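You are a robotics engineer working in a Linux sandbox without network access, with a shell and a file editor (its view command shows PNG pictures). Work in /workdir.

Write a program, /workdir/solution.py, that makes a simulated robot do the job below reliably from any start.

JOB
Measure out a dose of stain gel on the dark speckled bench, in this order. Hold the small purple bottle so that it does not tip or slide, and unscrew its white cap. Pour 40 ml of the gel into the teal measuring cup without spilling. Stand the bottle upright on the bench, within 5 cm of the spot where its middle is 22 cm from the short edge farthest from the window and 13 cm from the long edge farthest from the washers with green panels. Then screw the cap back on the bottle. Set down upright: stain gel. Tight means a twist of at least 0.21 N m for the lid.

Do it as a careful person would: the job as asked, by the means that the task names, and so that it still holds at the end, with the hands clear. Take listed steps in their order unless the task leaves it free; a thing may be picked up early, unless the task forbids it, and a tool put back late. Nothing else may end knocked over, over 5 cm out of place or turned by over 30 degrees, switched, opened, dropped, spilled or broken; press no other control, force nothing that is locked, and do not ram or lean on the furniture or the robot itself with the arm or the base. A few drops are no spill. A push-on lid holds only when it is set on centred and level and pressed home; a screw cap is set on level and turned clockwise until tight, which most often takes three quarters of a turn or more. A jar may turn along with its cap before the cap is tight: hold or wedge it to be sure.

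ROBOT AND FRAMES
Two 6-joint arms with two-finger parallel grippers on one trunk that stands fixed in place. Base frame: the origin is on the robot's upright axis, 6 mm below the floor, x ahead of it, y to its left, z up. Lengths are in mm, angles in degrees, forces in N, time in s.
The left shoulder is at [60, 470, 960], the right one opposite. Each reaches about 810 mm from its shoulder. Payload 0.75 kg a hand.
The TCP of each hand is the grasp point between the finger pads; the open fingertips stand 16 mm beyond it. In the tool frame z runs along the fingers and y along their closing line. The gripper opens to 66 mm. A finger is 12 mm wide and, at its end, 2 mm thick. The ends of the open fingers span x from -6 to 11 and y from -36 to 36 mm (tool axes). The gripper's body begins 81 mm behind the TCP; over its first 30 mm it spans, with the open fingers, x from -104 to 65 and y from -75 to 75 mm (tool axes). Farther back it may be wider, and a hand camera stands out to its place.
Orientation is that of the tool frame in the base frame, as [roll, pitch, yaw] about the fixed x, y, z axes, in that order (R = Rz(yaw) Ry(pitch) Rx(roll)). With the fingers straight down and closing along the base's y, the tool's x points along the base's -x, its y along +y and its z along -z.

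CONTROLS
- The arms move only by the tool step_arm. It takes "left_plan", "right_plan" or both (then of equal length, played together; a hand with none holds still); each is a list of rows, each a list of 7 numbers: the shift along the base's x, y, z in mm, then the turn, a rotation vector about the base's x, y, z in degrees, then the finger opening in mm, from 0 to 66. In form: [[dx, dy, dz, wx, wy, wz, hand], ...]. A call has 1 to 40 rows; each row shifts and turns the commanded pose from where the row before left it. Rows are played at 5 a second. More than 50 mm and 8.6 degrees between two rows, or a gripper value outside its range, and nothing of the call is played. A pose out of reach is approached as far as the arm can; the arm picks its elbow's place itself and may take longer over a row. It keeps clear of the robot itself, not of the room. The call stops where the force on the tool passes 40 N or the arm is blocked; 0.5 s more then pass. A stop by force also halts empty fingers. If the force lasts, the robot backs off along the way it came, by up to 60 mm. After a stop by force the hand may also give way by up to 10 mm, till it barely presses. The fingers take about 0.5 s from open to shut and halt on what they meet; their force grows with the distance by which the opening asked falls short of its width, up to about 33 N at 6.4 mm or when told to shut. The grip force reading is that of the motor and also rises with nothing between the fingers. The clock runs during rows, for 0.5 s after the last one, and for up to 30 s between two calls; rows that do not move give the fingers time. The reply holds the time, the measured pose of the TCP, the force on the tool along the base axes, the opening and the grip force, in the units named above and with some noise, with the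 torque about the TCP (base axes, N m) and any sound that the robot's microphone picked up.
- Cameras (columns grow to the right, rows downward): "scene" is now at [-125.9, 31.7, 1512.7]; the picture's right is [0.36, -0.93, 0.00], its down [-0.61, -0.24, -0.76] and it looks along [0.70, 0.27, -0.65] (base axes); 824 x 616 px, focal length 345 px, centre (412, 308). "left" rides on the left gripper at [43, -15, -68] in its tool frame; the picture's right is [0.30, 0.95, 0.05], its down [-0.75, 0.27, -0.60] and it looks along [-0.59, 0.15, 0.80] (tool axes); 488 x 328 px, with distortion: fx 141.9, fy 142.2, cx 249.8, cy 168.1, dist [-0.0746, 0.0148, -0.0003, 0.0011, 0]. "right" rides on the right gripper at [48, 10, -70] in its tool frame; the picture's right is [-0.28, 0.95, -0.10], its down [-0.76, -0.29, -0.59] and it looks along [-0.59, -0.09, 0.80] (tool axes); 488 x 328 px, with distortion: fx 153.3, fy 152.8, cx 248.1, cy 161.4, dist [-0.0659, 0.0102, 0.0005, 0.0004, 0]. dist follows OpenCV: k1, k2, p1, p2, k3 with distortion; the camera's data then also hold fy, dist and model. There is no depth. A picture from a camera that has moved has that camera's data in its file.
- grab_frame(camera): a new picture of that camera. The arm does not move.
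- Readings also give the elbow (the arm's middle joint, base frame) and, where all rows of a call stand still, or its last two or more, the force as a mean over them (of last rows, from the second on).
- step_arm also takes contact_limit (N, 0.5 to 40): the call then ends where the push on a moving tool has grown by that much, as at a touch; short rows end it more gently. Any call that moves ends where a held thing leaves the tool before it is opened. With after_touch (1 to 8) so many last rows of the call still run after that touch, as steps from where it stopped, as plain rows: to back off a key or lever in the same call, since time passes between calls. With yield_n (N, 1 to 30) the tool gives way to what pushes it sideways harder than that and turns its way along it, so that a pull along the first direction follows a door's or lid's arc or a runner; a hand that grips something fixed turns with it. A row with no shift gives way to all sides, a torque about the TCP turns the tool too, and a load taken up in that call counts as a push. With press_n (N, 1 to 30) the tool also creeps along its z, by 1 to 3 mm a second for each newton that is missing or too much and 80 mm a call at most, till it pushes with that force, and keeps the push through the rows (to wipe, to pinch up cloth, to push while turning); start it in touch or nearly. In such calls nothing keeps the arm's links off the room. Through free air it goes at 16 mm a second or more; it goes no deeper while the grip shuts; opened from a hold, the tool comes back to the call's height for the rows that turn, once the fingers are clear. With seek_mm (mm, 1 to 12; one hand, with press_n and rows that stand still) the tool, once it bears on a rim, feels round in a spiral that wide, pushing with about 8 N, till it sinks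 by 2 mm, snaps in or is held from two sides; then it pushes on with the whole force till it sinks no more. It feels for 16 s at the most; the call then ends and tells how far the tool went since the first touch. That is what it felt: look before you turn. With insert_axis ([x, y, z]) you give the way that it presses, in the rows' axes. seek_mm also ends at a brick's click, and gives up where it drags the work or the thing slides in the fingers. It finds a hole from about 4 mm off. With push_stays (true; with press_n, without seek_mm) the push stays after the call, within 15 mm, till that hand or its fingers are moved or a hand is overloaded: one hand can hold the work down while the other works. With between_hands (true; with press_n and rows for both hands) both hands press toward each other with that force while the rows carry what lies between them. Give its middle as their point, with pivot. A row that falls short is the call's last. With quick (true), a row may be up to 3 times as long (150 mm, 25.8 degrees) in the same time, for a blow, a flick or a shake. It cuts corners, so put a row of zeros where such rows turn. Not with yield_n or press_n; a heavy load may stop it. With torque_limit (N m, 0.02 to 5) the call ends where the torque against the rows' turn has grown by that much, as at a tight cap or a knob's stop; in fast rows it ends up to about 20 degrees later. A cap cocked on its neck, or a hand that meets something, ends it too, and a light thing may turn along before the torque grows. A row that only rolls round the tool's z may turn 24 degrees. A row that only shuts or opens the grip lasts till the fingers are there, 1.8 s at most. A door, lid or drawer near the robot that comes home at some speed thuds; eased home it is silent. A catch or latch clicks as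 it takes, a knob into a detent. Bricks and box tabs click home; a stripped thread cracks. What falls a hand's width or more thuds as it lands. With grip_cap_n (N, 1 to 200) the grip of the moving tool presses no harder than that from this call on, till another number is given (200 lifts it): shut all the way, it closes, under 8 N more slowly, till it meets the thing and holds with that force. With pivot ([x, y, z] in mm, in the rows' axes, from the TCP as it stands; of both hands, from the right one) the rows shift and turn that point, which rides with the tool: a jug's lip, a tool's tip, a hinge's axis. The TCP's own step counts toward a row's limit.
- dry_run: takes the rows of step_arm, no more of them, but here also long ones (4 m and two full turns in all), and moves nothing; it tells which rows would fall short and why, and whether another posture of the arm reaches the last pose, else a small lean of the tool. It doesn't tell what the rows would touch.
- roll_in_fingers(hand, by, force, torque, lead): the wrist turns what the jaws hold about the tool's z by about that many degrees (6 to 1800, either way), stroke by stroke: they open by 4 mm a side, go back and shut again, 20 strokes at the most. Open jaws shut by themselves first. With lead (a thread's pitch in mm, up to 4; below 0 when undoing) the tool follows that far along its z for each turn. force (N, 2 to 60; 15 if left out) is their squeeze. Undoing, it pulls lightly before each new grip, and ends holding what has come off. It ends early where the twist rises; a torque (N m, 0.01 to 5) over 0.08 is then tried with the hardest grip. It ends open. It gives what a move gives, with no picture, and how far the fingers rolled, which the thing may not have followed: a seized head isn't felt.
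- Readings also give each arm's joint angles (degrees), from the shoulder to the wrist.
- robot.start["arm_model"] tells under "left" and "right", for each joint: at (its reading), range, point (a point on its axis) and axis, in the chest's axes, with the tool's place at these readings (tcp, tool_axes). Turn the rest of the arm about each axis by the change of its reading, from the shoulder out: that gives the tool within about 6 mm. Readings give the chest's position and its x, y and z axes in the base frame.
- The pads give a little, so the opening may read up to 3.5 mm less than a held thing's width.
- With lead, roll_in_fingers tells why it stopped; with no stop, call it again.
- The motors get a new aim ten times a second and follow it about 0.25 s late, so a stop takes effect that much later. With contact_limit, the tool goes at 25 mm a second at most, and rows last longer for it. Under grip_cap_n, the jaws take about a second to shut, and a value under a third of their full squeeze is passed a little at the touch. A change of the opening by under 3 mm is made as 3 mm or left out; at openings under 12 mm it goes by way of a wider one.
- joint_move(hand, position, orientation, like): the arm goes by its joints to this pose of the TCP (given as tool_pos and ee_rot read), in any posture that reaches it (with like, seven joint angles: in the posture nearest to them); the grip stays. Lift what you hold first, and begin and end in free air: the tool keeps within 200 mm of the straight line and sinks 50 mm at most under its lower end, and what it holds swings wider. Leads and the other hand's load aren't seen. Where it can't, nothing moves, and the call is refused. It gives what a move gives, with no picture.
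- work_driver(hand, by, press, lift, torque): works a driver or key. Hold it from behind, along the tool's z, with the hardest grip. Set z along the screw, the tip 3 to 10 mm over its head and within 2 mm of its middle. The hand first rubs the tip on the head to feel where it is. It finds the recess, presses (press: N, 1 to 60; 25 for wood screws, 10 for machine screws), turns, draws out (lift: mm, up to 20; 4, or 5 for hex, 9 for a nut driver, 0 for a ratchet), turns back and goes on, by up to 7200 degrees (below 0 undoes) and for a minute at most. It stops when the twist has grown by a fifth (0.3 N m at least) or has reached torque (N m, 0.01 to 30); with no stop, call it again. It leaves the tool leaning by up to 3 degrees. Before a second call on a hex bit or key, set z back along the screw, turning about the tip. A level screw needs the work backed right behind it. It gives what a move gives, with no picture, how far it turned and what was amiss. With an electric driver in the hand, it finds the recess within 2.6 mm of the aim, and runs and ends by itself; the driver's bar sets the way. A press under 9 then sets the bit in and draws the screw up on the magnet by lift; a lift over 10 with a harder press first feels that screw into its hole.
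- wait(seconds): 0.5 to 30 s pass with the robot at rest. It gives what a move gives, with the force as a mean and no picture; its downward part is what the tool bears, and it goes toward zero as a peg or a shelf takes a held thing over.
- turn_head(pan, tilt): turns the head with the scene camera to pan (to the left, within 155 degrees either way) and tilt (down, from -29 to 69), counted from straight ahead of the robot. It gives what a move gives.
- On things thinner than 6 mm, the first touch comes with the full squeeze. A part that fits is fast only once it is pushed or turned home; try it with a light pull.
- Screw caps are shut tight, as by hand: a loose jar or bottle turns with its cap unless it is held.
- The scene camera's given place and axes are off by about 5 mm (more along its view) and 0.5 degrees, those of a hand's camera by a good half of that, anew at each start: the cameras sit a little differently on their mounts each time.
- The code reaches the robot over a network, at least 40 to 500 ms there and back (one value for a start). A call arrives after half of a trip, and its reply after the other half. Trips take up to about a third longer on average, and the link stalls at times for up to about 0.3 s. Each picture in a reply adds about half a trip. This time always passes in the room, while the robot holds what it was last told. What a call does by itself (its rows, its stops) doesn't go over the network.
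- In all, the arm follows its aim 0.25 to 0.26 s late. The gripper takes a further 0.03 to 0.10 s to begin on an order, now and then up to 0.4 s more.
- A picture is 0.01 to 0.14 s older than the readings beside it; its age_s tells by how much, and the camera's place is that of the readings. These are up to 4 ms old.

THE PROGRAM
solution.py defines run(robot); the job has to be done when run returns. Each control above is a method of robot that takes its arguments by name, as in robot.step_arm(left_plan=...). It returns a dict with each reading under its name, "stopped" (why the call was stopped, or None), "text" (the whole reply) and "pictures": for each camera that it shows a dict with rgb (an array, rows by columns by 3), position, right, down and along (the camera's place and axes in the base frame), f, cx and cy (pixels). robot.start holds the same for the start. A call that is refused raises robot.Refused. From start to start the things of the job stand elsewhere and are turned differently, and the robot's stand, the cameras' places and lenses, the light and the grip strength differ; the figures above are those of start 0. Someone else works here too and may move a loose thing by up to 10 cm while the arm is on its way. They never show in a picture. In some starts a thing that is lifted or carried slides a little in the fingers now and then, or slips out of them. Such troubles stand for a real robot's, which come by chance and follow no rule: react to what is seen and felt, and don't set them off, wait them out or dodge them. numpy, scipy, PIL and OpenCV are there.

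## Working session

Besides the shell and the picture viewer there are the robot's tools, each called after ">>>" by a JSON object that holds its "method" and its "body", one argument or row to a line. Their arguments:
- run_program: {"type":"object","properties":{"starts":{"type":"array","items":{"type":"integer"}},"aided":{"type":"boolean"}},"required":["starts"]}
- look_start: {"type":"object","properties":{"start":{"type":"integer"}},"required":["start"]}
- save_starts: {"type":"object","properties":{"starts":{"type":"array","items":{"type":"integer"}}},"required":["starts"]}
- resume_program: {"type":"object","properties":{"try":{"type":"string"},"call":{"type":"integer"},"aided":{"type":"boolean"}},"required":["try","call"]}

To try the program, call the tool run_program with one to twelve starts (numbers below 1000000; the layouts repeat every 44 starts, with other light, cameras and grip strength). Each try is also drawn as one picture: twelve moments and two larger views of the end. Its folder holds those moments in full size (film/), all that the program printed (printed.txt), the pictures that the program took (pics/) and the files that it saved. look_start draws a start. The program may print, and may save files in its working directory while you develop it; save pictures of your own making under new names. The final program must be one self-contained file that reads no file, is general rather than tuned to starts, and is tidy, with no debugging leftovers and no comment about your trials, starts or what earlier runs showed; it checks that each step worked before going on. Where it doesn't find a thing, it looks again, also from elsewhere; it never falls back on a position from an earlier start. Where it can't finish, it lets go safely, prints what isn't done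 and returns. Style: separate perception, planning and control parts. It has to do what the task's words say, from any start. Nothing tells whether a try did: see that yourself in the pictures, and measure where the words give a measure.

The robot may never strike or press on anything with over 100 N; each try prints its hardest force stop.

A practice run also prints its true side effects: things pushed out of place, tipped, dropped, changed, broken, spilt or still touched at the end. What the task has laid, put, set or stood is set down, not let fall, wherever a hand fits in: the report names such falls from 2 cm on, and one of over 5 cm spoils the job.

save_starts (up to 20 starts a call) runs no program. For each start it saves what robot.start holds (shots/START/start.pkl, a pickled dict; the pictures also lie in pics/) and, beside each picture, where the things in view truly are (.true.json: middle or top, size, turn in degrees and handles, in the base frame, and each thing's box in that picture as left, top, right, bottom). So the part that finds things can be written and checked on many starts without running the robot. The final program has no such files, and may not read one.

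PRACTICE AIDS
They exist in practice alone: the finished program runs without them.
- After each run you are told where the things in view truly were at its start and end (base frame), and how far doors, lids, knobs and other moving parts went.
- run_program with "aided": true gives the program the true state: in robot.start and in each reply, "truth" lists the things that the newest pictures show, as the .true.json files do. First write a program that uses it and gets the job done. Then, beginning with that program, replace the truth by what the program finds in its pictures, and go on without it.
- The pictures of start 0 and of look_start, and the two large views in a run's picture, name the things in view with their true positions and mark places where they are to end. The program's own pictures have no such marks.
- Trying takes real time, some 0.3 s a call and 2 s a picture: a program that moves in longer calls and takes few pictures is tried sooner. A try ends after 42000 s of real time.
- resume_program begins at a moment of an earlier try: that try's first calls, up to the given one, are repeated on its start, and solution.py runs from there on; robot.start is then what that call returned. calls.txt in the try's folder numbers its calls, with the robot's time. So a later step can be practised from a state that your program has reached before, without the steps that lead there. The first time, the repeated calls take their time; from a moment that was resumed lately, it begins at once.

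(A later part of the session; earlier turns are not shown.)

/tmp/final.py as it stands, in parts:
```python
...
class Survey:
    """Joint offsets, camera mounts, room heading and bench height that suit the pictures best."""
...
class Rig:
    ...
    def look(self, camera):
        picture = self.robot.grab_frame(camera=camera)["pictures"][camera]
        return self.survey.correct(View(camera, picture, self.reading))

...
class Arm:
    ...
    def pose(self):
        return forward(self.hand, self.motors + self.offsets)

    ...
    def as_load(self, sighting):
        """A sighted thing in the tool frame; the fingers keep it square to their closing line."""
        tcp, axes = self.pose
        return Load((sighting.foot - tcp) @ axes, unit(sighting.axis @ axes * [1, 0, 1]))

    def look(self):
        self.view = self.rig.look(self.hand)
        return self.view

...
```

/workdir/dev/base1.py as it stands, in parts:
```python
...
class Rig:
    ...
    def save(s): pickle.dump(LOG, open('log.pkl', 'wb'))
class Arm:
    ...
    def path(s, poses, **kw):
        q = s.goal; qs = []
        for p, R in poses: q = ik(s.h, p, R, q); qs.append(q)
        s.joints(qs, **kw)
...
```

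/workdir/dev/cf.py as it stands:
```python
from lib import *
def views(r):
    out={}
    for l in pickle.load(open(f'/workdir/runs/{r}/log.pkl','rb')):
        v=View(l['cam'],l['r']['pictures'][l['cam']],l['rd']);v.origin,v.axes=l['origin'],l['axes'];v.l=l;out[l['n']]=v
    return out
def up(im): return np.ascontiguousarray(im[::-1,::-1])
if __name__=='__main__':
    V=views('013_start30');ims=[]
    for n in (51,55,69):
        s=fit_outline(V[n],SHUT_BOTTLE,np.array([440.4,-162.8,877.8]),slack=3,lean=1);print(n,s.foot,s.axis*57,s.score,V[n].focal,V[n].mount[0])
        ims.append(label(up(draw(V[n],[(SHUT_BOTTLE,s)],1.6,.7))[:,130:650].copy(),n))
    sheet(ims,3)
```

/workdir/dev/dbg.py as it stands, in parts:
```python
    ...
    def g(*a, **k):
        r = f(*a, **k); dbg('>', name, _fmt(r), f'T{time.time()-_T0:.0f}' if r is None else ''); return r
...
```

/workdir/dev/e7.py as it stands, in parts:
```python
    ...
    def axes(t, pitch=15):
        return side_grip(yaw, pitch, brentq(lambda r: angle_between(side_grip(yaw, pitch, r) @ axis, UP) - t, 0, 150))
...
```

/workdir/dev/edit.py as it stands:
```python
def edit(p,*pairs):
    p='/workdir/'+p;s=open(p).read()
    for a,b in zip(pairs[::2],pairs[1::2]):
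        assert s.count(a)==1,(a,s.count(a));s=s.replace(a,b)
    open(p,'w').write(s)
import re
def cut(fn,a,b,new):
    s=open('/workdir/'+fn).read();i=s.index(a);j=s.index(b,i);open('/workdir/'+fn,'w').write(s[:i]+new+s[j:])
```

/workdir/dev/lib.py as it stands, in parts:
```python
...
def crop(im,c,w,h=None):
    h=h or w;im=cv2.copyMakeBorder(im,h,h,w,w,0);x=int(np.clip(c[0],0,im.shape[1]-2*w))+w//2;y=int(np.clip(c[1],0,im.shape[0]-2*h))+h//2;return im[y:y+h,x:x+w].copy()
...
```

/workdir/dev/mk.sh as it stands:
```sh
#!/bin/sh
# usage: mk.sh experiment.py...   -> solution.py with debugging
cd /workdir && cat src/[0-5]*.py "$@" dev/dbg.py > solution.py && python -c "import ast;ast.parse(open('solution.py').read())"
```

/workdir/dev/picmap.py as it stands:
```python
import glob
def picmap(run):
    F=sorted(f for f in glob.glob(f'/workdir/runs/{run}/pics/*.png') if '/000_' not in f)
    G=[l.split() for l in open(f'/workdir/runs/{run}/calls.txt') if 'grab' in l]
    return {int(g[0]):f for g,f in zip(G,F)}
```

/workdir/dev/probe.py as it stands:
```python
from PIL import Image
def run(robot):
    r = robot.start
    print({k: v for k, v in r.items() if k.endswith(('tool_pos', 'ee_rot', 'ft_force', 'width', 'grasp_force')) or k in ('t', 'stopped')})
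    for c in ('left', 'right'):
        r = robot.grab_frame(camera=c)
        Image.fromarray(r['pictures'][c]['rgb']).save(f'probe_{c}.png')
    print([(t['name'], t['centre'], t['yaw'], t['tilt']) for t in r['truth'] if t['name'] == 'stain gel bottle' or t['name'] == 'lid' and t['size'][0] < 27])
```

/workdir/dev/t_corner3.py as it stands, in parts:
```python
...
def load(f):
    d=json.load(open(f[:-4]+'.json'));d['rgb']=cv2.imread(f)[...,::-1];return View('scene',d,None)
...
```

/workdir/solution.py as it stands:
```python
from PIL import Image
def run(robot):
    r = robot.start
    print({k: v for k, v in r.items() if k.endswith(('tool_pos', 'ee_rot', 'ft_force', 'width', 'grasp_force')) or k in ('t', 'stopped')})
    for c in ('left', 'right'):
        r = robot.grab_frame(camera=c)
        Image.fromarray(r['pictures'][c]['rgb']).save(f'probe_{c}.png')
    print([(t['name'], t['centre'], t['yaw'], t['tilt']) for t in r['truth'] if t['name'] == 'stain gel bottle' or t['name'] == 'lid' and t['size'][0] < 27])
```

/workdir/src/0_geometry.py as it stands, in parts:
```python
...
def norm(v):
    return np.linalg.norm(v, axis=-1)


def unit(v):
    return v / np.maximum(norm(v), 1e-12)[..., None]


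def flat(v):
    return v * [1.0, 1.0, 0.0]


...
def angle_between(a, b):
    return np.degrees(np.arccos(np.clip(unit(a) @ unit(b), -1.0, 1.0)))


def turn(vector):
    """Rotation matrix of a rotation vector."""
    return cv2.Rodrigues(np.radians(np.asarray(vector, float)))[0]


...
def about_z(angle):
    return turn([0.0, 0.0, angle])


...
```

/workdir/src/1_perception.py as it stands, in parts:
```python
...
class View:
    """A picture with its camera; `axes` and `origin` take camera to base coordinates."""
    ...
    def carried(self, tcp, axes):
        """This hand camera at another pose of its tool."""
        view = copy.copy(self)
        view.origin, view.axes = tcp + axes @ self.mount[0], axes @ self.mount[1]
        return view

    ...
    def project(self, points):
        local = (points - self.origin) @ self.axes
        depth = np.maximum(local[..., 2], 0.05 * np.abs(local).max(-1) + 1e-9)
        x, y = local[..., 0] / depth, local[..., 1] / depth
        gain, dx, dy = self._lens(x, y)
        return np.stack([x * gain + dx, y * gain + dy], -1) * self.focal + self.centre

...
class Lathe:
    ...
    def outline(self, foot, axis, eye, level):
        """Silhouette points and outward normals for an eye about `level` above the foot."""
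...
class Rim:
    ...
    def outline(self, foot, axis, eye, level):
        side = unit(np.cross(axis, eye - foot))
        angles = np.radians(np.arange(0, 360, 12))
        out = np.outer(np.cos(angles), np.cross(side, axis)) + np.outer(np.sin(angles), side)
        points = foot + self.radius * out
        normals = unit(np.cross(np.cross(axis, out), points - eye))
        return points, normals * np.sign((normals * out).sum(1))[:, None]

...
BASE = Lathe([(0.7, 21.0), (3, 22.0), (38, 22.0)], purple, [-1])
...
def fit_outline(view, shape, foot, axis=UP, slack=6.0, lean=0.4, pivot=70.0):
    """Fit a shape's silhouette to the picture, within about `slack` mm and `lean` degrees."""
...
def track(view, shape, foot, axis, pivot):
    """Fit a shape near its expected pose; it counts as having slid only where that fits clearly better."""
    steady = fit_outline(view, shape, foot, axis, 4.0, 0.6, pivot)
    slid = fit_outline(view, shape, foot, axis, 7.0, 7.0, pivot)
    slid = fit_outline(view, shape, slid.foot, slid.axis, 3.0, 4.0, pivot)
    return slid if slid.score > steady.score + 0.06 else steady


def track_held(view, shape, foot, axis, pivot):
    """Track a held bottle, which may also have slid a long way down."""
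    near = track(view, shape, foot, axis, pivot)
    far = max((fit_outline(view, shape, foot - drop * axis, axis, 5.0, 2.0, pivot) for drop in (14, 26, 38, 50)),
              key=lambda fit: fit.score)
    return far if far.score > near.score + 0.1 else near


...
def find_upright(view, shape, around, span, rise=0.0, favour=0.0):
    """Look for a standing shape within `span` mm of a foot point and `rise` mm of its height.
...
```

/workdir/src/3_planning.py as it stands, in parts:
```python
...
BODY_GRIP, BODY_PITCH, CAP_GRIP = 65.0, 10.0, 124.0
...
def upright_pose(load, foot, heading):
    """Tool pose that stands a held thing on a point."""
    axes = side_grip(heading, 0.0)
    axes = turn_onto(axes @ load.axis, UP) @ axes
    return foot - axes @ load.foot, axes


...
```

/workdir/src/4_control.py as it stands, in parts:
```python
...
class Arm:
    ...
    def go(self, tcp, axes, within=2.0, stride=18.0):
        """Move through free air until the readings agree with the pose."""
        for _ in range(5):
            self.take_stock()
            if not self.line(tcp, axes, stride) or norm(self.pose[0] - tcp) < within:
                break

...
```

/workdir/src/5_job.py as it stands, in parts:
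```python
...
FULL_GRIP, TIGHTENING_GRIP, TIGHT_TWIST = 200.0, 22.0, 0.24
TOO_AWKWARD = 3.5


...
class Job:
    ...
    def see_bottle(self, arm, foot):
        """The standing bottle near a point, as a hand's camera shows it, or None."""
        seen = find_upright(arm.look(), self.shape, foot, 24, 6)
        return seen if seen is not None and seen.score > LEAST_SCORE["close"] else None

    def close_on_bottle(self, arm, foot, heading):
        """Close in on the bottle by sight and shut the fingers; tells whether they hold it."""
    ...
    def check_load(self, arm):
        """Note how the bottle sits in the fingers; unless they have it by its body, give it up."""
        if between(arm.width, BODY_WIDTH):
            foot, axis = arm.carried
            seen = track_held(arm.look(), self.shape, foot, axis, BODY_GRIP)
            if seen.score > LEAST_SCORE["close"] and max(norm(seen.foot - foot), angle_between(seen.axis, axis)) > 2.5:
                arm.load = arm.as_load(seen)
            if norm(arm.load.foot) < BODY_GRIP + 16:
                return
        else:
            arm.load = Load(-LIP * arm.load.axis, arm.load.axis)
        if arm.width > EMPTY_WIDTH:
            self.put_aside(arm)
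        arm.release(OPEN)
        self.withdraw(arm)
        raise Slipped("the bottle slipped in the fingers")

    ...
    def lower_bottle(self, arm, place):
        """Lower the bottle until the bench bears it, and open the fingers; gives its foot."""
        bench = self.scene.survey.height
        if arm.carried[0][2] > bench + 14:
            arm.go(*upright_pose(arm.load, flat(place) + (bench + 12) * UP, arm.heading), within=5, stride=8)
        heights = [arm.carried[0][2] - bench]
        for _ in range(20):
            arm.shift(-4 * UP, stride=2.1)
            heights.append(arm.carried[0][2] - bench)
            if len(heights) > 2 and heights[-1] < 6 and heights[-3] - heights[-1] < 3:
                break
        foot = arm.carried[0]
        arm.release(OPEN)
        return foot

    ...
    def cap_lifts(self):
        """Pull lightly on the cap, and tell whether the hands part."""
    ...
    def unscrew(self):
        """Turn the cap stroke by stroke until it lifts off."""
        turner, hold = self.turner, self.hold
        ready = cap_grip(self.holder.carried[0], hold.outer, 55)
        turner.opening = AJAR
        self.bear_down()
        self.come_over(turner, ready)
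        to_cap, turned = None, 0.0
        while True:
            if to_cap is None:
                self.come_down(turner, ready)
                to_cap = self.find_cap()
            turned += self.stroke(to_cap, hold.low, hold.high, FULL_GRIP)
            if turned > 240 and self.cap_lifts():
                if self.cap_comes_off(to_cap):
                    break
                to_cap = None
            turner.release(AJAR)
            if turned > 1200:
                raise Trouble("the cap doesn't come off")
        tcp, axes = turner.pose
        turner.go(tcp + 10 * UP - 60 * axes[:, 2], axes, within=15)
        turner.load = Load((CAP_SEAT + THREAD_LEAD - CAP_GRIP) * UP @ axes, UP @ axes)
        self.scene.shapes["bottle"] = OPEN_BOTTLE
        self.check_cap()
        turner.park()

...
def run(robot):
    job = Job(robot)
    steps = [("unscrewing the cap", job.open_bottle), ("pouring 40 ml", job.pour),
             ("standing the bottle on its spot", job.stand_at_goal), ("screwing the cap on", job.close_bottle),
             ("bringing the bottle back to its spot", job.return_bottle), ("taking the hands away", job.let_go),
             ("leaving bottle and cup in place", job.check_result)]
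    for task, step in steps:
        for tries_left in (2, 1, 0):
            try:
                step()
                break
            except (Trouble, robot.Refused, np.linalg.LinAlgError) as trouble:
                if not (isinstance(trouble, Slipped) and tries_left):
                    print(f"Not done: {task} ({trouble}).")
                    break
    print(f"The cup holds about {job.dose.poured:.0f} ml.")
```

```bash
cd /workdir; sed -n 6,78p src/3_planning.py; grep -n "upright_pose" src/*.py | cut -c1-160
```

```text
GOAL = np.array([220.0, 130.0, 0.0])  # from the bench's corner, along its long and its short edge
BODY_GRIP, BODY_PITCH, CAP_GRIP = 65.0, 10.0, 124.0
OPEN, AJAR = 66.0, 46.0
SHORT_STROKE, THREAD_LEAD = 20.0, 3.0
CARRY_LIFT, POUR_HEIGHT = 100.0, 112.0
LOOK_TILT, DRY_TILT, PEEK_TILT, LAST_TILT = 42.0, 58.0, 68.0, 105.0
FULL_BOTTLE, FLOW = 120.0, 4.0  # ml; ml in one tip for each mm that the gel stands over the lip
FLOW_DOUBT = 5.5  # ml

Load = namedtuple("Load", "foot axis")  # a held thing, in the tool frame
Pose = namedtuple("Pose", "cost tcp axes")
Grasp = namedtuple("Grasp", "cost foot heading")
Hold = namedtuple("Hold", "cost foot heading low high outer")  # a grasp with the other hand's headings
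USUAL_LOAD = Load(-BODY_GRIP * UP @ side_grip(0.0, BODY_PITCH), UP @ side_grip(0.0, BODY_PITCH))


def cheapest(plans):
    return min(plans, key=lambda plan: plan.cost)


def posts_at(feet, radius, height):
    """Upright cylinders as rows of (x, y, top, radius)."""
    feet = np.reshape(feet, (-1, 3))
    return np.column_stack([feet + height * UP, np.full(len(feet), radius)])


def finger_spheres(opening):
    finger = np.array([[2, 1, 8, 9], [4, 5, -20, 15], [20, 10, -48, 16], [-5, 12, -52, 17], [0, 17, -88, 26]])
    finger = finger + [0, opening / 2, 0, 0]
    return np.vstack([finger, finger * [1, -1, 1, 1]])


def hand_spheres(hand, opening):
    """Spheres that cover a gripper, as rows of (tool x, y, z, radius)."""
    body = [[0, 0, -115, 38], [0, 0, -165, 38], [0, 0, -215, 38], [-68, 0, -105, 40], [45, 14 * SIDE[hand], -80, 24]]
    return np.vstack([finger_spheres(opening), body])


def bottle_spheres(load):
    heights, radii = [8, 24, 40, 56, 72, 88, 104, 120], [23, 23, 23, 23, 22, 16, 13, 12]
    return np.column_stack([load.foot + np.outer(heights, load.axis), radii])


def clearance(spheres, tcp, axes, posts):
    centres = (tcp + spheres[:, :3] @ axes.T)[:, None]
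    beside = np.maximum(norm(centres[..., :2] - posts[:, :2]) - posts[:, 3], 0.0)
    above = np.maximum(centres[..., 2] - posts[:, 2], 0.0)
    return (np.hypot(beside, above) - spheres[:, 3:]).min()


def excess(value, easy, limit):
    """0 up to the easy value, 1 at the limit, and steeply more beyond it."""
    share = np.maximum((value - easy) / (limit - easy), 0.0)
    return share ** 4 + 20 * np.maximum(share - 1, 0.0)


def strain(hand, tcp, axes, posts, opening=OPEN):
    """How awkward a pose is: below 1 it can be used."""
    q, wrist = inverse(hand, tcp, axes), wrist_offset(hand, tcp, axes)
    return (excess(norm(wrist), 520, 594) + excess(norm(flat(wrist)), 230, 120)
            + excess(abs(q[3]), 110, 166) + excess(abs(q[5]), 120, 166)
            + excess(q[4], -26, -9) + excess(q[4], -70, -100)
            + excess(clearance(hand_spheres(hand, opening), tcp, axes, posts), 30, 2))


def body_grip(foot, heading, back=0.0, lift=0.0):
    return foot + about_z(heading) @ [-back, 0.0, BODY_GRIP + lift], side_grip(heading, BODY_PITCH)


def cap_grip(foot, heading, back=0.0, lift=0.0):
    return foot + about_z(heading) @ [-back, 0.0, CAP_GRIP + lift], side_grip(heading, 0.0)

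src/3_planning.py:182:def upright_pose(load, foot, heading):
src/5_job.py:265:        arm.swing(inverse(arm.hand, *upright_pose(arm.load, above, plan.heading)), step=4)
src/5_job.py:272:        arm.go(*upright_pose(arm.load, plan.foot + height * UP, plan.heading), within=6, stride=14)
src/5_job.py:279:            arm.go(*upright_pose(arm.load, flat(place) + (bench + 12) * UP, arm.heading), within=5, stride=8)
src/5_job.py:468:        tcp, axes = upright_pose(turner.load, self.on_bottle(LIP + 20), heading)
```

```bash
cd /workdir; cat dev/after.py | head -24; sed -n 180,190p src/3_planning.py; grep -n "^class View" -A32 src/1_perception.py | cut -d- -f2-; grep -n "^def fit_outline" -B22 -A28 src/1_perception.py | cut -d- -f2-; sed -n 158,168p src/1_perception.py
```

```text
# after.py RUN,cupx,cupy,benchz,yaw ... : levels read back from the pictures of a run of the final build
from t_corner3 import *
def read_back(run,cup,yaw):
    out=[]
    for n,f in sorted({**pics(run,'left'),**pics(run,'right')}.items()):
        d=json.load(open(f[:-4]+'.json'));o=np.array(d['position'])-cup
        if n<110 or o[2]<130 or norm(o[:2])>130 or abs(d['right'][2])<.55: continue
        v=load(f);N,noise=v.lines();C,_=room_alignment(N@v.axes.T,noise,about_z(yaw),np.random.default_rng(0).normal(size=(2600,3))*5);v.axes=C@v.axes
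        s=find_upright(v,CUP,cup,42,20)
        if s and s.score>.25 and (v.origin-s.foot)[2]>1.35*norm(flat(v.origin-s.foot))+35: out.append((n,v,s,gel_level(v,s)))
    return out
if __name__=='__main__':
    ims=[]
    for a in sys.argv[1:]:
        run,x,y,z,yaw=a.split(',');L=read_back(run,np.array([x,y,z],float),float(yaw));print(run,*[f'{n}:{cup_volume(l):.1f}' for n,v,s,l in L])
        for n,v,s,l in L[-5:]:
            u=v.project(s.foot+30*UP).astype(int);c=np.pad(v.rgb,((40,40),(40,40),(0,0)))[u[1]+8:u[1]+72,u[0]:u[0]+80]
            ims.append(label(cv2.resize(np.clip(c[...,::-1]*2.,0,255).astype(np.uint8),None,fx=2.5,fy=2.5,interpolation=cv2.INTER_CUBIC),f'{n} {cup_volume(l):.1f}'))
    sheet(ims,5)


def upright_pose(load, foot, heading):
    """Tool pose that stands a held thing on a point."""
    axes = side_grip(heading, 0.0)
    axes = turn_onto(axes @ load.axis, UP) @ axes
    return foot - axes @ load.foot, axes


def hooking_poses(hand, load, axes, mouth, height):
    """Tool poses that lean the cap, hook its low side over the neck, which centres it, and level it."""
8:class View:
    """A picture with its camera; `axes` and `origin` take camera to base coordinates."""

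    def __init__(self, name, picture, reading):
        self.name, self.rgb = name, np.ascontiguousarray(picture["rgb"], np.uint8)
        self.smooth = cv2.GaussianBlur(self.rgb.astype(np.float32), (0, 0), 0.7)
        self.focal = np.array([picture["f"], picture.get("fy", picture["f"])])
        self.centre = np.array([picture["cx"], picture["cy"]]) - 0.5
        self.distortion = np.array(picture.get("dist", np.zeros(5)))[:4]
        u, _, vt = np.linalg.svd(np.array([picture["right"], picture["down"], picture["along"]]).T)
        self.origin, self.axes = np.array(picture["position"], float), u @ vt
        self.joints, self.mount = None, (self.origin, self.axes)
        if name in HANDS:
            tcp, axes = read_pose(reading, name)
            self.joints = read_joints(reading, name)
            self.mount = (axes.T @ (self.origin - tcp), axes.T @ self.axes)

    def carried(self, tcp, axes):
        """This hand camera at another pose of its tool."""
        view = copy.copy(self)
        view.origin, view.axes = tcp + axes @ self.mount[0], axes @ self.mount[1]
        return view

    def _lens(self, x, y):
        k1, k2, p1, p2 = self.distortion
        r2 = x * x + y * y
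        return (1 + k1 * r2 + k2 * r2 * r2,
                2 * p1 * x * y + p2 * (r2 + 2 * x * x),
                p1 * (r2 + 2 * y * y) + 2 * p2 * x * y)

    def project(self, points):
        local = (points - self.origin) @ self.axes
        depth = np.maximum(local[..., 2], 0.05 * np.abs(local).max(-1) + 1e-9)


def edge_candidates(view, part, points, normals, reach):
    """Edges across a projected outline: pixel, image normal, offsets along it, their weights."""
    pixels = view.project(points)
    along = unit(view.project(points + 0.1 * np.cross(normals, unit(points - view.origin))) - pixels)
    across = along[:, ::-1] * [-1, 1]
    across *= np.sign(((view.project(points + 0.1 * normals) - pixels) * across).sum(1))[:, None]
    steps = np.arange(-reach - 2.5, reach + 2.6, 0.5)
    grid = pixels[:, None] + steps[:, None] * across[:, None]
    colours = sum(sample(view.smooth, grid + k * along[:, None]) for k in (-1, 0, 1)) / 3
    inner, outer = colours[:, :-10], colours[:, 10:]
    slope = norm(colours[:, 6:-4] - colours[:, 4:-6])
    contrast = (slope / (0.04 * (inner.max(-1) + outer.max(-1)) + 2)) ** 2
    before, after = np.roll(slope, 1, 1), np.roll(slope, -1, 1)
    peak = (slope >= before) & (slope > after) & view.shows(grid[:, 5:-5], 4)
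    peak[:, [0, -1]] = False
    fine = 0.25 * (before - after) / np.minimum(before - 2 * slope + after, -1e-6)
    weights = part.edge_weight(inner, outer) * contrast / (1 + contrast) * peak
    return pixels, across, steps[5:-5] + fine * peak, weights


201:def fit_outline(view, shape, foot, axis=UP, slack=6.0, lean=0.4, pivot=70.0):
    """Fit a shape's silhouette to the picture, within about `slack` mm and `lean` degrees."""
    level = (view.origin - foot) @ axis
    near = unit(view.origin - foot - level * axis)
    side = np.cross(axis, near)
    prior = np.array([slack] * 3 + [lean] * 2)

    def posed(x):
        tilted = turn(x[3] * near + x[4] * side) @ axis
        return foot + x[:3] + pivot * (axis - tilted), tilted

    def outlines(x):
        return [part.outline(*posed(x), view.origin, level) for part in shape]

    def descend(step, widths):
        for width in np.repeat(widths, 3):
            misses = offsets - (jacobian @ step)[:, None]
            votes = weights * np.exp(-0.5 * (misses / width) ** 2)
            support = votes.sum(1)
            trust = support / (support + 0.15) / width ** 2
            miss = (votes * misses).sum(1) / (support + 1e-9)
            information = jacobian.T @ (jacobian * trust[:, None]) + np.diag(prior ** -2.0)
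            pull = jacobian.T @ (trust * miss) - (state + step) / prior ** 2
            step = step + np.linalg.solve(information, pull)
        return support.sum(), step, information

    scale = view.focal[0] / norm(foot + pivot * axis - view.origin)
    state = np.zeros(5)
    stages = [(int(np.clip(2 * slack * scale, 6, 30)), [3, 2.2, 1.6]), (6, [1.6, 1.0]), (4, [0.8, 0.7])]


BASE = Lathe([(0.7, 21.0), (3, 22.0), (38, 22.0)], purple, [-1])
LABEL = Lathe([(36, 22.1), (73, 22.1), (77, 21.3)], labelled)
CONE = Lathe([(77, 21.3), (80, 20.1), (100, 10.1)], purple, pitch=2.0)
CAP_ON = Lathe([(110, 13.1), (130, 13.1), (131.5, 12.5)], pale, [1], pitch=2.0)
NECK = Lathe([(108, 10.1), (128, 10.1)], purple, [1], pitch=2.0)
CAP_OFF = Lathe([(0, 13.1), (20.5, 13.1), (22, 12.5)], shaded, [1], pitch=2.0)
CUP_WALL = Lathe([(0.5, 26.3), (75, 31.3)], teal, [-1, 1])
SHUT_BOTTLE, OPEN_BOTTLE = (BASE, LABEL, CONE, CAP_ON), (BASE, LABEL, CONE, NECK)
CAP, CUP = (CAP_OFF, Rim(13.1), Rim(10.7)), (CUP_WALL,)
```

```bash
cd /workdir; sh dev/mk.sh; cd dev; cat > t_held.py <<'E'
from t_corner3 import *
from picmap import *
def follow(run,first,foot,last,skip=(),show=True):
    P=picmap(run);cam='left' if 'left' in P[first] else 'right';v=load(P[first]);s=find_upright(v,OPEN_BOTTLE,np.array(foot,float),30,14);s=track(v,OPEN_BOTTLE,s.foot,s.axis,65)
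    f,a=(s.foot-v.origin)@v.axes,s.axis@v.axes;f0,a0=f,a;print('start',round(s.score,2))
    for n in P:
        if first<n<=last and cam in P[n] and n not in skip:
            v=load(P[n]);foot,axis=v.origin+v.axes@f,v.axes@a
            near=track(v,OPEN_BOTTLE,foot,axis,65);s=track_held(v,OPEN_BOTTLE,foot,axis,65)
            if s.score>.25 and max(norm(s.foot-foot),angle_between(s.axis,axis))>2.5: f,a=(s.foot-v.origin)@v.axes,s.axis@v.axes
            d=f+65*a-f0-65*a0
            print(f'{n}: {near.score:.2f}/{s.score:.2f} up{d@a0:.0f} off{norm(d-(d@a0)*a0):.0f} a{angle_between(a,a0):.0f}',end=' | ')
    print()
if __name__=='__main__':
    follow('034_start104307',108,[502,112,874],240)
    follow('034_start92246',115,[564,-50,884],181)
E
python t_held.py; python - <<'E'
from PIL import Image, ImageDraw
from picmap import *
P=picmap('034_start104307');print([n for n in P if 105<n<150])
W=Image.new('RGB',(1500,656))
for i,n in enumerate((110,114,141,239)):
    im=Image.open(P[n]).convert('RGB').crop((120,0,307,328)).resize((374,656),Image.LANCZOS).point(lambda v:int(255*(v/255)**.75));ImageDraw.Draw(im).text((4,4),str(n),fill='yellow');W.paste(im,(375*i,0))
W.crop((0,0,1500,540)).save('/tmp/a.png')
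E
```

```text
start 0.41
110: 0.38/0.38 up-0 off0 a0 | 114: 0.38/0.38 up-0 off0 a0 | 133: 0.05/0.15 up-0 off0 a0 | 138: 0.37/0.37 up-0 off0 a0 | 140: 0.36/0.36 up-0 off0 a0 | 143: 0.36/0.36 up-0 off0 a0 | 145: 0.35/0.35 up-0 off0 a0 | 147: 0.44/0.44 up-7 off1 a3 | 149: 0.48/0.48 up-12 off1 a5 | 156: 0.38/0.38 up-11 off1 a6 | 158: 0.44/0.44 up-13 off1 a5 | 167: 0.39/0.39 up-13 off1 a5 | 169: 0.42/0.42 up-13 off1 a5 | 176: 0.40/0.40 up-13 off0 a7 | 178: 0.45/0.45 up-12 off2 a8 | 187: 0.41/0.41 up-18 off1 a18 | 189: 0.50/0.50 up-18 off1 a18 | 196: 0.43/0.43 up-18 off1 a18 | 198: 0.50/0.50 up-18 off1 a18 | 205: 0.42/0.42 up-18 off1 a18 | 207: 0.49/0.49 up-18 off1 a18 | 216: 0.43/0.43 up-18 off1 a18 | 218: 0.49/0.49 up-18 off1 a18 | 228: 0.42/0.42 up-18 off1 a18 | 230: 0.51/0.51 up-18 off1 a18 | 237: 0.41/0.41 up-18 off1 a18 | 239: 0.46/0.46 up-18 off1 a18 | 
start 0.58

[106, 108, 110, 111, 114, 127, 129, 132, 133, 138, 140, 141, 143, 145, 147, 149]
```

View /tmp/a.png

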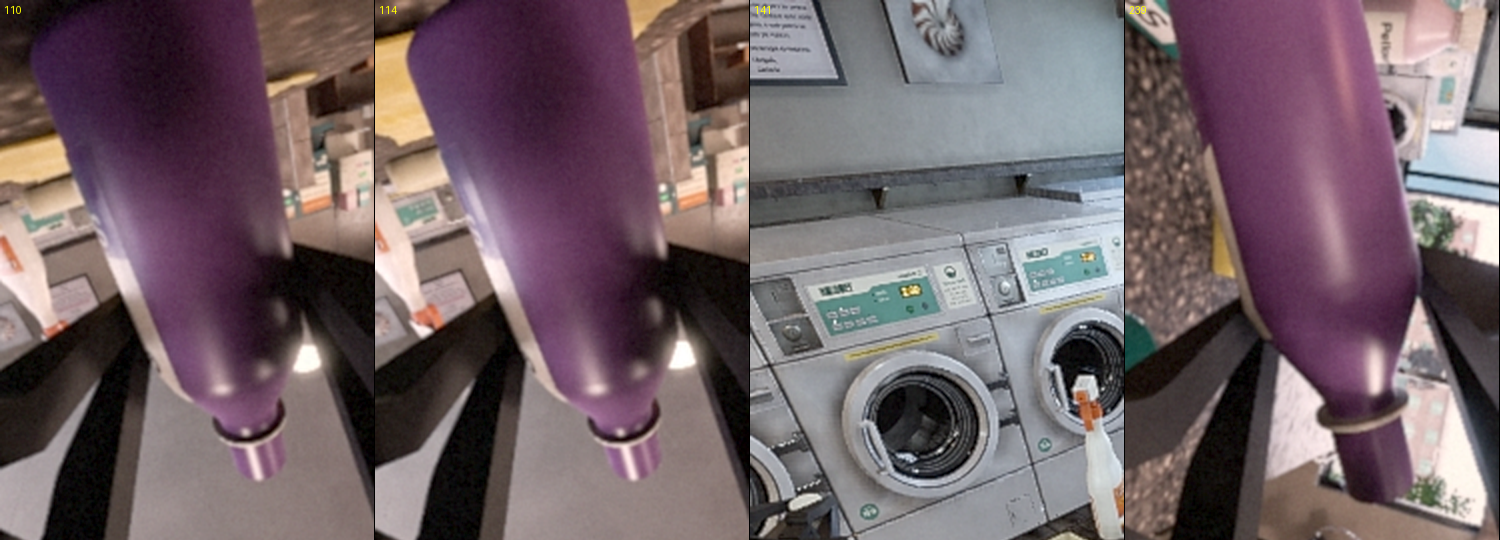

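```bash
cd /workdir/dev; python - <<'E'
from t_held import *
P=picmap('034_start92246');print([(n,P[n][-9:-4]) for n in P if 104<n<121])
follow('034_start92246',113,[564,-50,884],181)
E
cp probe.py ../solution.py
```

```text
[(106, 'right'), (112, '_left'), (114, '_left'), (115, 'scene'), (118, '_left'), (120, '_left')]Traceback (most recent call last):
  File "<stdin>", line 3, in <module>
  File "/workdir/dev/t_held.py", line 4, in follow
    P=picmap(run);cam='left' if 'left' in P[first] else 'right';v=load(P[first]);s=find_upright(v,OPEN_BOTTLE,np.array(foot,float),30,14);s=track(v,OPEN_BOTTLE,s.foot,s.axis,65)
                                          ~^^^^^^^
KeyError: 113
```

>>> {"method": "resume_program", "body": {
  "try": "034_start104307",
  "call": 115,
  "aided": true
}}

```text
start 104307: the program ran to its end; ended at 172 s after 2 calls; force stops 0; side effects: stain bottle is still touched; stain bottle/cap is still touched; picture: runs/043_start104307/film.png
truly, at the start (base frame, mm): stain gel bottle middle [502.0, 112.0, 938.0], turned 88.0 degrees; measuring cup middle [685.0, -150.0, 912.0], turned -59.0 degrees; folding bench top top [1205.0, -243.0, 874.0], turned -39.0 degrees; lid middle [502.0, 112.0, 995.0], turned 114.0 degrees
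truly, at the end (base frame, mm): stain gel bottle middle [508.0, 118.0, 940.0], turned 87.0 degrees; measuring cup middle [685.0, -150.0, 912.0], turned -59.0 degrees; folding bench top top [1205.0, -243.0, 874.0], turned -39.0 degrees; lid middle [466.0, 469.0, 1196.0], turned 49.0 degrees; yellow cleaning cloth middle [606.0, 246.0, 875.0], its own corners [[603.0, 116.0, 876.0], [732.0, 265.0, 876.0], [613.0, 370.0, 875.0], [484.0, 222.0, 875.0]], 100% lying open; detergent pod middle [699.0, 63.0, 888.0], turned -11.0 degrees; detergent pod middle [714.0, 113.0, 888.0], turned -15.0 degrees; detergent pod middle [746.0, 50.0, 888.0], turned -8.0 degrees; pod tub middle [757.0, 78.0, 897.0], turned -12.0 degrees; detergent pod middle [766.0, 98.0, 888.0], turned -14.0 degrees; detergent pod middle [816.0, 93.0, 888.0], turned -9.0 degrees; blank card drawer middle [602.0, -128.0, 712.0], slid to 32.1 (shut 0.0, open 300.0); dolly peg middle [711.0, 446.0, 885.0], turned -38.0 degrees; laundry card middle [532.0, -128.0, 689.0], turned -24.0 degrees; dolly peg middle [727.0, 466.0, 885.0], turned -38.0 degrees; dolly peg middle [793.0, 381.0, 885.0], turned 142.0 degrees
truly, parts that move: blank card drawer slides from 0 (shut) to 300 (open) mm: 32.1 at the start, 32.1 to 32.1 on the way, 32.1 at the end
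{'stopped': 'stopped in row 5 (right hand): the held thing left the tool; the commanded pose is now the measured one', 't': 171.5, 'left_tool_pos': [470.6, 475.3, 1199.8], 'left_ee_rot': [-12.8, 84.4, -11.8], 'left_ft_force': [2.4, 0.2, 0.9], 'left_grip_width': 20.5, 'left_grasp_force': 32.9, 'right_tool_pos': [515.2, 109.2, 998.0], 'right_ee_rot': [178.3, 80.5, -110.7], 'right_ft_force': [-2.3, -1.9, 1.6], 'right_grip_width': 18.5, 'right_grasp_force': 32.8}
[('stain gel bottle', [508.0, 118.0, 940.0], 87.0, 1), ('lid', [466.0, 469.0, 1196.0], 49.0, 7)]
```

```bash
cd /workdir; sh dev/mk.sh; cd dev; python - <<'E'
from t_held import *
follow('034_start92246',112,[564,-50,884],181)
import glob,pickle
U=np.array([67,0,-95.]);out=[]
for d in sorted(glob.glob('/workdir/runs/0*')):
    r=os.path.basename(d)
    if not (int(r[:3]) in (18,19,20,22,27,36)) or not os.path.exists(d+'/mov.pkl'): continue
    M=pickle.load(open(d+'/mov.pkl','rb'));g=[]
    for a,b in zip(M,M[1:]):
        h=a['h']
        if a['load'] and b['h']==h and 33<a['r'][h+'_grip_width']<45 and b['r'][h+'_grip_width']>60: g.append(int((U-a['load'][0])@a['load'][1]))
    if g: out.append(min(g))
print(sorted(out))
E
```

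```text
start 0.28
114: 0.28/0.28 up0 off0 a0 | 118: 0.28/0.28 up0 off0 a0 | 120: 0.28/0.28 up0 off0 a0 | 122: 0.19/0.19 up0 off0 a0 | 124: 0.16/0.16 up0 off0 a0 | 131: 0.20/0.20 up0 off0 a0 | 133: 0.15/0.15 up0 off0 a0 | 140: 0.19/0.19 up0 off0 a0 | 142: 0.13/0.13 up0 off0 a0 | 149: 0.18/0.18 up0 off0 a0 | 151: 0.15/0.15 up0 off0 a0 | 158: 0.15/0.15 up0 off0 a0 | 160: 0.13/0.13 up0 off0 a0 | 167: 0.15/0.15 up0 off0 a0 | 169: 0.17/0.17 up0 off0 a0 | 176: 0.14/0.14 up0 off0 a0 | 178: 0.21/0.21 up0 off0 a0 | 180: 0.18/0.18 up0 off0 a0 | Traceback (most recent call last):
  File "<stdin>", line 6, in <module>
NameError: name 'os' is not defined. Did you forget to import 'os'?
```

```bash
cd /workdir/dev; sed -i 's/s=track(v,OPEN_BOTTLE,s.foot,s.axis,65)$/R=np.random.default_rng(0);s=max((fit_outline(v,OPEN_BOTTLE,s.foot+R.normal(size=3)*6,unit(UP+R.normal(size=3)*.06),6,5,65) for _ in range(60)),key=lambda s:s.score)/' t_held.py; python - <<'E'
from t_held import *
follow('034_start92246',112,[564,-50,884],181)
import glob,pickle,os
U=np.array([67,0,-95.]);out=[]
for d in sorted(glob.glob('/workdir/runs/0*')):
    r=os.path.basename(d)
    if not (int(r[:3]) in (18,19,20,22,27,36)) or not os.path.exists(d+'/mov.pkl'): continue
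    M=pickle.load(open(d+'/mov.pkl','rb'));g=[]
    for a,b in zip(M,M[1:]):
        h=a['h']
        if a['load'] and b['h']==h and 33<a['r'][h+'_grip_width']<45 and b['r'][h+'_grip_width']>60: g.append(int((U-a['load'][0])@a['load'][1]))
    if g: out.append((min(g),r))
print([g for g,r in sorted(out)],sorted(out)[:5])
E
```

```text
start 0.32
114: 0.31/0.31 up-3 off1 a0 | 118: 0.30/0.30 up-3 off1 a0 | 120: 0.30/0.30 up-3 off1 a0 | 122: 0.26/0.26 up-4 off19 a11 | 124: 0.24/0.24 up-4 off19 a11 | 131: 0.18/0.18 up-4 off19 a11 | 133: 0.19/0.19 up-4 off19 a11 | 140: 0.15/0.15 up-4 off19 a11 | 142: 0.23/0.23 up-4 off19 a11 | 149: 0.16/0.16 up-4 off19 a11 | 151: 0.20/0.20 up-4 off19 a11 | 158: 0.15/0.15 up-4 off19 a11 | 160: 0.15/0.15 up-4 off19 a11 | 167: 0.10/0.10 up-4 off19 a11 | 169: 0.12/0.12 up-4 off19 a11 | 176: 0.11/0.11 up-4 off19 a11 | 178: 0.18/0.18 up-4 off19 a11 | 180: 0.16/0.16 up-4 off19 a11 | 
[-6, 0, 1, 2, 3, 5, 7, 8, 8, 9, 9, 9, 9, 9, 9, 9, 10, 10, 10, 10, 10, 10, 11, 11, 11, 11, 11, 11, 12, 12, 12, 12, 12, 12, 12, 12, 12, 13, 13, 13, 13, 13, 13, 14, 14, 14, 14, 14, 14, 15, 15, 15, 16, 16, 17, 19, 23] [(-6, '019_start15'), (0, '036_start44006'), (1, '027_start426'), (2, '019_start14'), (3, '019_start11')]
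```

```bash
cd /workdir/dev; grep -n "^def load" -A8 t_corner3.py; grep -n "^def draw\|^def label\|^def sheet" -A3 *.py | head -24; python - <<'E'
from t_held import *
from PIL import Image
P=picmap('034_start92246');R=np.random.default_rng(0);ims=[]
for n in (112,120,142,160,180):
    d=json.load(open(P[n][:-4]+'.json'));d['rgb']=np.array(Image.open(P[n]).convert('RGB'));v=View('x',d,None)
    if n==112: f,a=(np.array([564,-50,884.])-v.origin)@v.axes,UP@v.axes
    def one():
        ax=unit(v.axes@a+R.normal(size=3)*.08);ft=v.origin+v.axes@(f+65*a)+R.normal(size=3)*8-65*ax
        s=fit_outline(v,OPEN_BOTTLE,ft,ax,6,5,65);return fit_outline(v,OPEN_BOTTLE,s.foot,s.axis,3,4,65)
    s=max((one() for _ in range(120)),key=lambda s:s.score)
    f,a=(s.foot-v.origin)@v.axes,s.axis@v.axes
    if n==112: f0,a0=f,a;print(s.foot.round(),s.axis.round(2))
    d=f+65*a-f0-65*a0;print(f'{n}: {s.score:.2f} up{d@a0:.0f} off{norm(d-(d@a0)*a0):.0f} a{angle_between(a,a0):.0f}')
    im=np.array(Image.open(P[n]).convert('RGB'))
    for part in OPEN_BOTTLE:
        for u in v.project(part.outline(s.foot,s.axis,v.origin,(v.origin-s.foot)@s.axis)[0]): cv2.circle(im,(int(u[0]+.5),int(u[1]+.5)),1,(0,255,0),-1)
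    ims.append(im[:290,110:390])
Image.fromarray(np.hstack(ims)).save('/tmp/a.png')
E
```

```text
8:def load(f):
9-    d=json.load(open(f[:-4]+'.json'));d['rgb']=cv2.imread(f)[...,::-1];return View('scene',d,None)
10-T32={1012:(635,-12,1213,114,886,-4),2027:(618,-65,1172,224,882,3),3040:(694,114,1143,360,889,1),4011:(675,74,1163,324,879,0),5025:(626,-67,1200,-186,883,-42),6042:(686,-102,1204,-234,880,-45),7012:(667,78,1192,296,878,6),8028:(520,-134,1169,271,874,4),9044:(610,97,1160,285,890,3),10066:(620,8,1150,314,870,-1),20059:(403,-690,693,-1144,879,-84),30049:(335,-649,635,-1107,878,-93)}
11-def cases():
12-    for s,(cx,cy,x,y,z,yaw) in T32.items():
13-        P=pics(f'032_start{s}');room=about_z(yaw)
14-        yield s,[load(P[n]) for n in (17,19,21)],room,np.array([cx,cy,z],float),np.array([x,y,z])+room@[-900,-400,0]
15-    for p in sorted(glob.glob('/workdir/runs/02[027]_*')+glob.glob('/workdir/runs/01[89]_*')):
16-        r=p.split('/')[-1];P=pics(r);T=open(p+'/dbg.txt').read();S=pickle.load(open(p+'/survey.pkl','rb'));g=lambda k:S['state'][S['slots'][k]]
lib.py:7:def draw(v,items,sc=2,gamma=1):
lib.py-8-    im=cv2.resize((255*(v.rgb[:,:,::-1]/255.)**gamma).astype(np.uint8),None,fx=sc,fy=sc,interpolation=cv2.INTER_CUBIC)
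lib.py-9-    for shape,s in items:
lib.py-10-        if s is None: continue
--
lib.py:16:def sheet(ims,cols,fn='/tmp/a.png'):
lib.py-17-    h=max(i.shape[0] for i in ims);w=max(i.shape[1] for i in ims);M=np.zeros((-(-len(ims)//cols)*h,cols*w,3),np.uint8)
lib.py-18-    for k,i in enumerate(ims): M[k//cols*h:k//cols*h+i.shape[0],k%cols*w:k%cols*w+i.shape[1]]=i
lib.py-19-    cv2.imwrite(fn,M)
lib.py:20:def label(im,t): cv2.putText(im,str(t),(3,12),0,0.42,(0,255,255),1);return im
--
sil.py:86:def draw(v,f,sc=2,box=None):
sil.py-87-    im=cv2.resize(v.rgb[:,:,::-1],None,fx=sc,fy=sc,interpolation=cv2.INTER_CUBIC)
sil.py-88-    for u,m in zip(f['uv'],f['m']): cv2.circle(im,tuple(np.clip((u+.5)*sc,-1e4,1e4).astype(int)),1,(0,255,0) if m>.25 else (0,0,255),-1)
sil.py-89-    return im
--
solution_v33.py:226:def labelled(rgb):
solution_v33.py-227-    return np.maximum(purple(rgb), 0.6 * pale(rgb))
solution_v33.py-228-
solution_v33.py-229-
[568. -43. 889.] [-0.  0.  1.]
112: 0.40 up0 off0 a0
120: 0.38 up2 off1 a1
142: 0.39 up3 off3 a1
160: 0.37 up15 off2 a2
180: 0.30 up18 off3 a10
```

View /tmp/a.png

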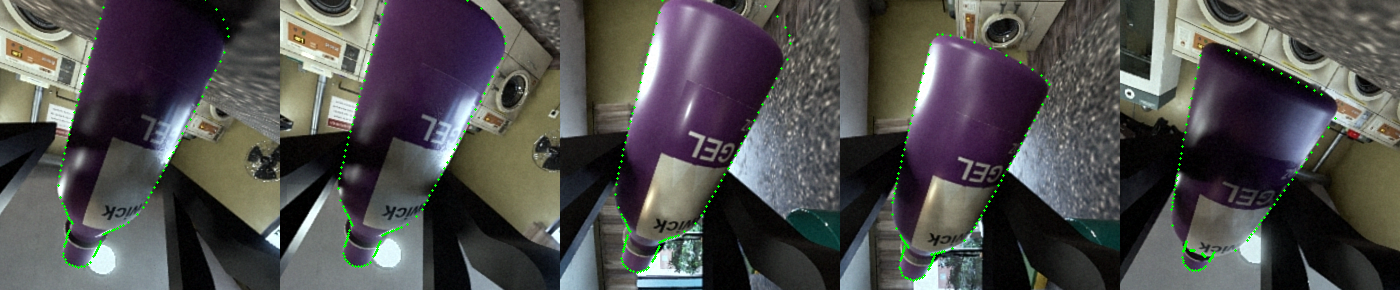

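```bash
cd /workdir/dev; python - <<'E'
from edit import *
edit('src/3_planning.py','''FLOW_DOUBT = 5.5  # ml
''','''FLOW_DOUBT = 5.5  # ml
UNDERSIDE = np.array([67.0, 0.0, -95.0])  # the lowest point of a level hand, in the tool frame
SAFE_LEAN = 16.0  # a bottle that is let go at this lean rights itself
''','''def hooking_poses(''','''def landing_lean(load):
    """How far a held bottle has to lean for its foot to reach the bench before the hand's underside does."""
    return np.degrees(max(6.0 - (UNDERSIDE - load.foot) @ load.axis, 0.0) / (BASE.radii.max() - UNDERSIDE[2]))


def landing_pose(load, foot, heading):
    """Tool pose that sets a held bottle on a point, with the hand clear of the bench."""
    tcp, axes = upright_pose(load, foot, heading)
    lean = turn(min(landing_lean(load), SAFE_LEAN) * about_z(heading)[:, 1])
    return foot + lean @ (tcp - foot), lean @ axes


def lowest_edge(foot, axis):
    return foot[2] - BASE.radii.max() * norm(flat(axis))


def hooking_poses(''')
edit('src/1_perception.py','''which may also have slid a long way down."""''','''which may also have slid a long way along its axis."""''',
'''for drop in (14, 26, 38, 50)),''','''for drop in (-14, 14, 26, 38, 50)),''')
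edit('src/5_job.py','''TOO_AWKWARD = 3.5
''','''LEAST_UNSCREWING = 165.0  # a cap that sat short of tight may be free after this angle
TOO_AWKWARD = 3.5
''','''if turned > 240 and self.cap_lifts():''','''if turned > LEAST_UNSCREWING and self.cap_lifts():''',
'''            if norm(arm.load.foot) < BODY_GRIP + 16:''','''            if norm(arm.load.foot) < BODY_GRIP + 16 and landing_lean(arm.load) < 0.6 * SAFE_LEAN:''',
'''unless they have it by its body, give it up."""''','''unless they still have it well, give it up."""''',
'''            arm.go(*upright_pose(arm.load, flat(place) + (bench + 12) * UP, arm.heading), within=5, stride=8)
        heights = [arm.carried[0][2] - bench]
''','''            arm.go(*landing_pose(arm.load, flat(place) + (bench + 12) * UP, arm.heading), within=5, stride=8)
        heights = [lowest_edge(*arm.carried) - bench]
''','''            heights.append(arm.carried[0][2] - bench)
            if len(heights) > 2 and heights[-1] < 6 and heights[-3] - heights[-1] < 3:
''','''            heights.append(lowest_edge(*arm.carried) - bench)
            patience = 2 if heights[-1] < 6 else 5
            if len(heights) > patience and heights[-1 - patience] - heights[-1] < 3:
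''','for tries_left in (2, 1, 0):','for tries_left in (4, 3, 2, 1, 0):')
E
cd ..; grep -n "^class Lathe" -A12 src/1_perception.py | cut -d- -f2-; grep -n "def height" -B1 -A3 src/2_survey.py; sed -n 14,58p src/4_control.py; sed -n '/^class Job/,/def shape/p' src/5_job.py
```

```text
100:class Lathe:
    """A one-coloured solid of revolution, given as rows of (height, radius)."""

    def __init__(self, profile, colour, ends=(), pitch=3.0):
        self.profile, self.colour, self.ends = np.array(profile, float), colour, ends
        self.heights = np.arange(self.profile[0, 0] + pitch, self.profile[-1, 0] - 1.0, pitch)
        self.radii = self.radius(self.heights)
        self.slopes = self.radius(self.heights + 0.5) - self.radius(self.heights - 0.5)

    def radius(self, height):
        return np.interp(height, *self.profile.T)

    def outline(self, foot, axis, eye, level):
30-    @property
31:    def height(self):
32-        return self["height"][0]
33-
34-    def place(self, name):
    return np.array([0.0, 1.4 / 600, 0.0, 0.0, 0.0, 0.0]) * norm(flat(forward("left", motors)[0] - SHOULDER["left"]))


class Trouble(Exception):
    """A step of the job can't be finished."""


class Slipped(Trouble):
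    """The fingers have lost their hold on the bottle, which has to be taken anew."""


class Rig:
    """The robot with its latest reading, its two arms and its calibration."""

    def __init__(self, robot):
        self.robot, self.survey = robot, Survey()
        self.reading = robot.wait(seconds=0.5)
        self.arms = {hand: Arm(self, hand) for hand in HANDS}

    def call(self, control, **arguments):
        self.reading = getattr(self.robot, control)(**arguments)

    def look(self, camera):
        picture = self.robot.grab_frame(camera=camera)["pictures"][camera]
        return self.survey.correct(View(camera, picture, self.reading))

    def gaze(self, pan, tilt=38.0):
        self.call("turn_head", pan=float(np.clip(pan, -150, 150)), tilt=tilt)
        return self.look("scene")


class Arm:
    """One arm, moved in calibrated poses and aimed ahead by the play of its joints."""

    def __init__(self, rig, hand):
        self.rig, self.hand = rig, hand
        self.opening, self.load, self.view = OPEN, None, None
        self.count_from(self.motors)

    @property
    def motors(self):
        return read_joints(self.rig.reading, self.hand)

    @property
    def offsets(self):
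class Job:
    """One hand, the holder, has the bottle and pours; the other, the turner, works the cap."""

    def __init__(self, robot):
        self.rig = Rig(robot)
        self.scene = Scene(self.rig)
        self.holder, self.turner = self.rig.arms.values()
        self.hold, self.skew = None, np.zeros(3)  # skew: by how much the two arms' reckonings differ
        self.dose = Dose()
        self.tilt, self.unread = DRY_TILT, False  # the last tip, and whether its portion is still to be measured

    @property
    def shape(self):
```

```bash
cd /workdir; cat > dev/exp_land.py <<'E'

def run(robot):
    Survey.height = 888.0
    job = Job(robot); arm = job.holder = job.rig.arms['left']; arm.opening = 0.0
    job.scene.shapes['bottle'] = OPEN_BOTTLE
    v = arm.look(); R = np.random.default_rng(0)
    def one():
        ax = unit(UP + R.normal(size=3) * .05); ft = arm.pose[0] + R.normal(size=3) * 5 - 48 * ax
        s = fit_outline(v, OPEN_BOTTLE, ft, ax, 6, 5, 65); return fit_outline(v, OPEN_BOTTLE, s.foot, s.axis, 3, 4, 65)
    s = max((one() for _ in range(60)), key=lambda s: s.score)
    arm.load = arm.as_load(s); print('load', arm.load, s.score, 'lean', landing_lean(arm.load))
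    release = arm.release
    def rel(o): arm.look(); release(o)
    arm.release = rel
    foot = job.lower_bottle(arm, arm.carried[0])
    print(job.see_bottle(arm, foot)[:3])
    print(job.close_on_bottle(arm, foot, arm.heading), landing_lean(arm.load))
E
sh dev/mk.sh dev/exp_land.py
```

```text
(no output)
```

>>> {"method": "resume_program", "body": {
  "try": "034_start92246",
  "call": 178,
  "aided": true
}}

```text
start 92246: the program ran to its end; ended at 390 s after 9 calls; force stops 0; side effects: stain bottle/cap is still touched; picture: runs/044_start92246/film.png
truly, at the start (base frame, mm): stain gel bottle middle [564.0, -50.0, 948.0], turned 142.0 degrees; measuring cup middle [671.0, 82.0, 921.0], turned 170.0 degrees; folding bench top top [1161.0, 287.0, 884.0], turned 7.0 degrees; yellow cleaning cloth middle [394.0, 200.0, 885.0], its own corners [[484.0, 107.0, 885.0], [468.0, 303.0, 885.0], [310.0, 292.0, 885.0], [326.0, 96.0, 885.0]], 100% lying open; lid middle [564.0, -50.0, 1005.0], turned -167.0 degrees; dolly peg middle [405.0, 375.0, 895.0], turned 36.0 degrees; dolly peg middle [390.0, 396.0, 895.0], turned 36.0 degrees; dolly peg middle [374.0, 417.0, 895.0], turned 36.0 degrees; detergent pod middle [574.0, 227.0, 897.0], turned 32.0 degrees; detergent pod middle [600.0, 182.0, 897.0], turned 36.0 degrees; dolly peg middle [359.0, 438.0, 895.0], turned 36.0 degrees; dolly peg middle [343.0, 458.0, 895.0], turned 36.0 degrees
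truly, at the end (base frame, mm): stain gel bottle middle [509.0, -56.0, 948.0], turned 141.0 degrees; measuring cup middle [671.0, 82.0, 921.0], turned 170.0 degrees; folding bench top top [1161.0, 287.0, 884.0], turned 7.0 degrees; lid middle [469.0, -476.0, 1204.0], turned -18.0 degrees; detergent pod middle [600.0, 182.0, 897.0], turned 36.0 degrees; yellow cleaning cloth middle [394.0, 200.0, 885.0], its own corners [[484.0, 107.0, 885.0], [468.0, 303.0, 885.0], [310.0, 292.0, 885.0], [326.0, 96.0, 885.0]], 100% lying open; detergent pod middle [574.0, 227.0, 897.0], turned 32.0 degrees; detergent pod middle [642.0, 208.0, 897.0], turned 38.0 degrees; pod tub middle [630.0, 235.0, 906.0], turned 34.0 degrees; detergent pod middle [620.0, 255.0, 897.0], turned 32.0 degrees; detergent pod middle [687.0, 245.0, 897.0], turned 37.0 degrees; detergent pod middle [658.0, 288.0, 897.0], turned 38.0 degrees
truly, parts that move: spray bottle trigger turns from 0 (shut) to 20 (open) degrees: -0 at the start, -0 to -0 on the way, -0 at the end; blank card drawer slides from 0 (shut) to 300 (open) mm: 50.7 at the start, 50.7 to 50.7 on the way, 50.7 at the end
load Load(foot=array([ 48. ,   1.1, -11.9]), axis=array([-1., -0.,  0.])) 0.33303992816171896 lean 13.66675087235561
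Traceback (most recent call last):
  File "solution.py", line 1988, in run
    try: _run(robot)
         ~~~~^^^^^^^
  File "solution.py", line 1931, in run
    print(job.see_bottle(arm, foot)[:3])
          ~~~~~~~~~~~~~~~~~~~~~~~~~^^^^
TypeError: 'NoneType' object is not subscriptable
```

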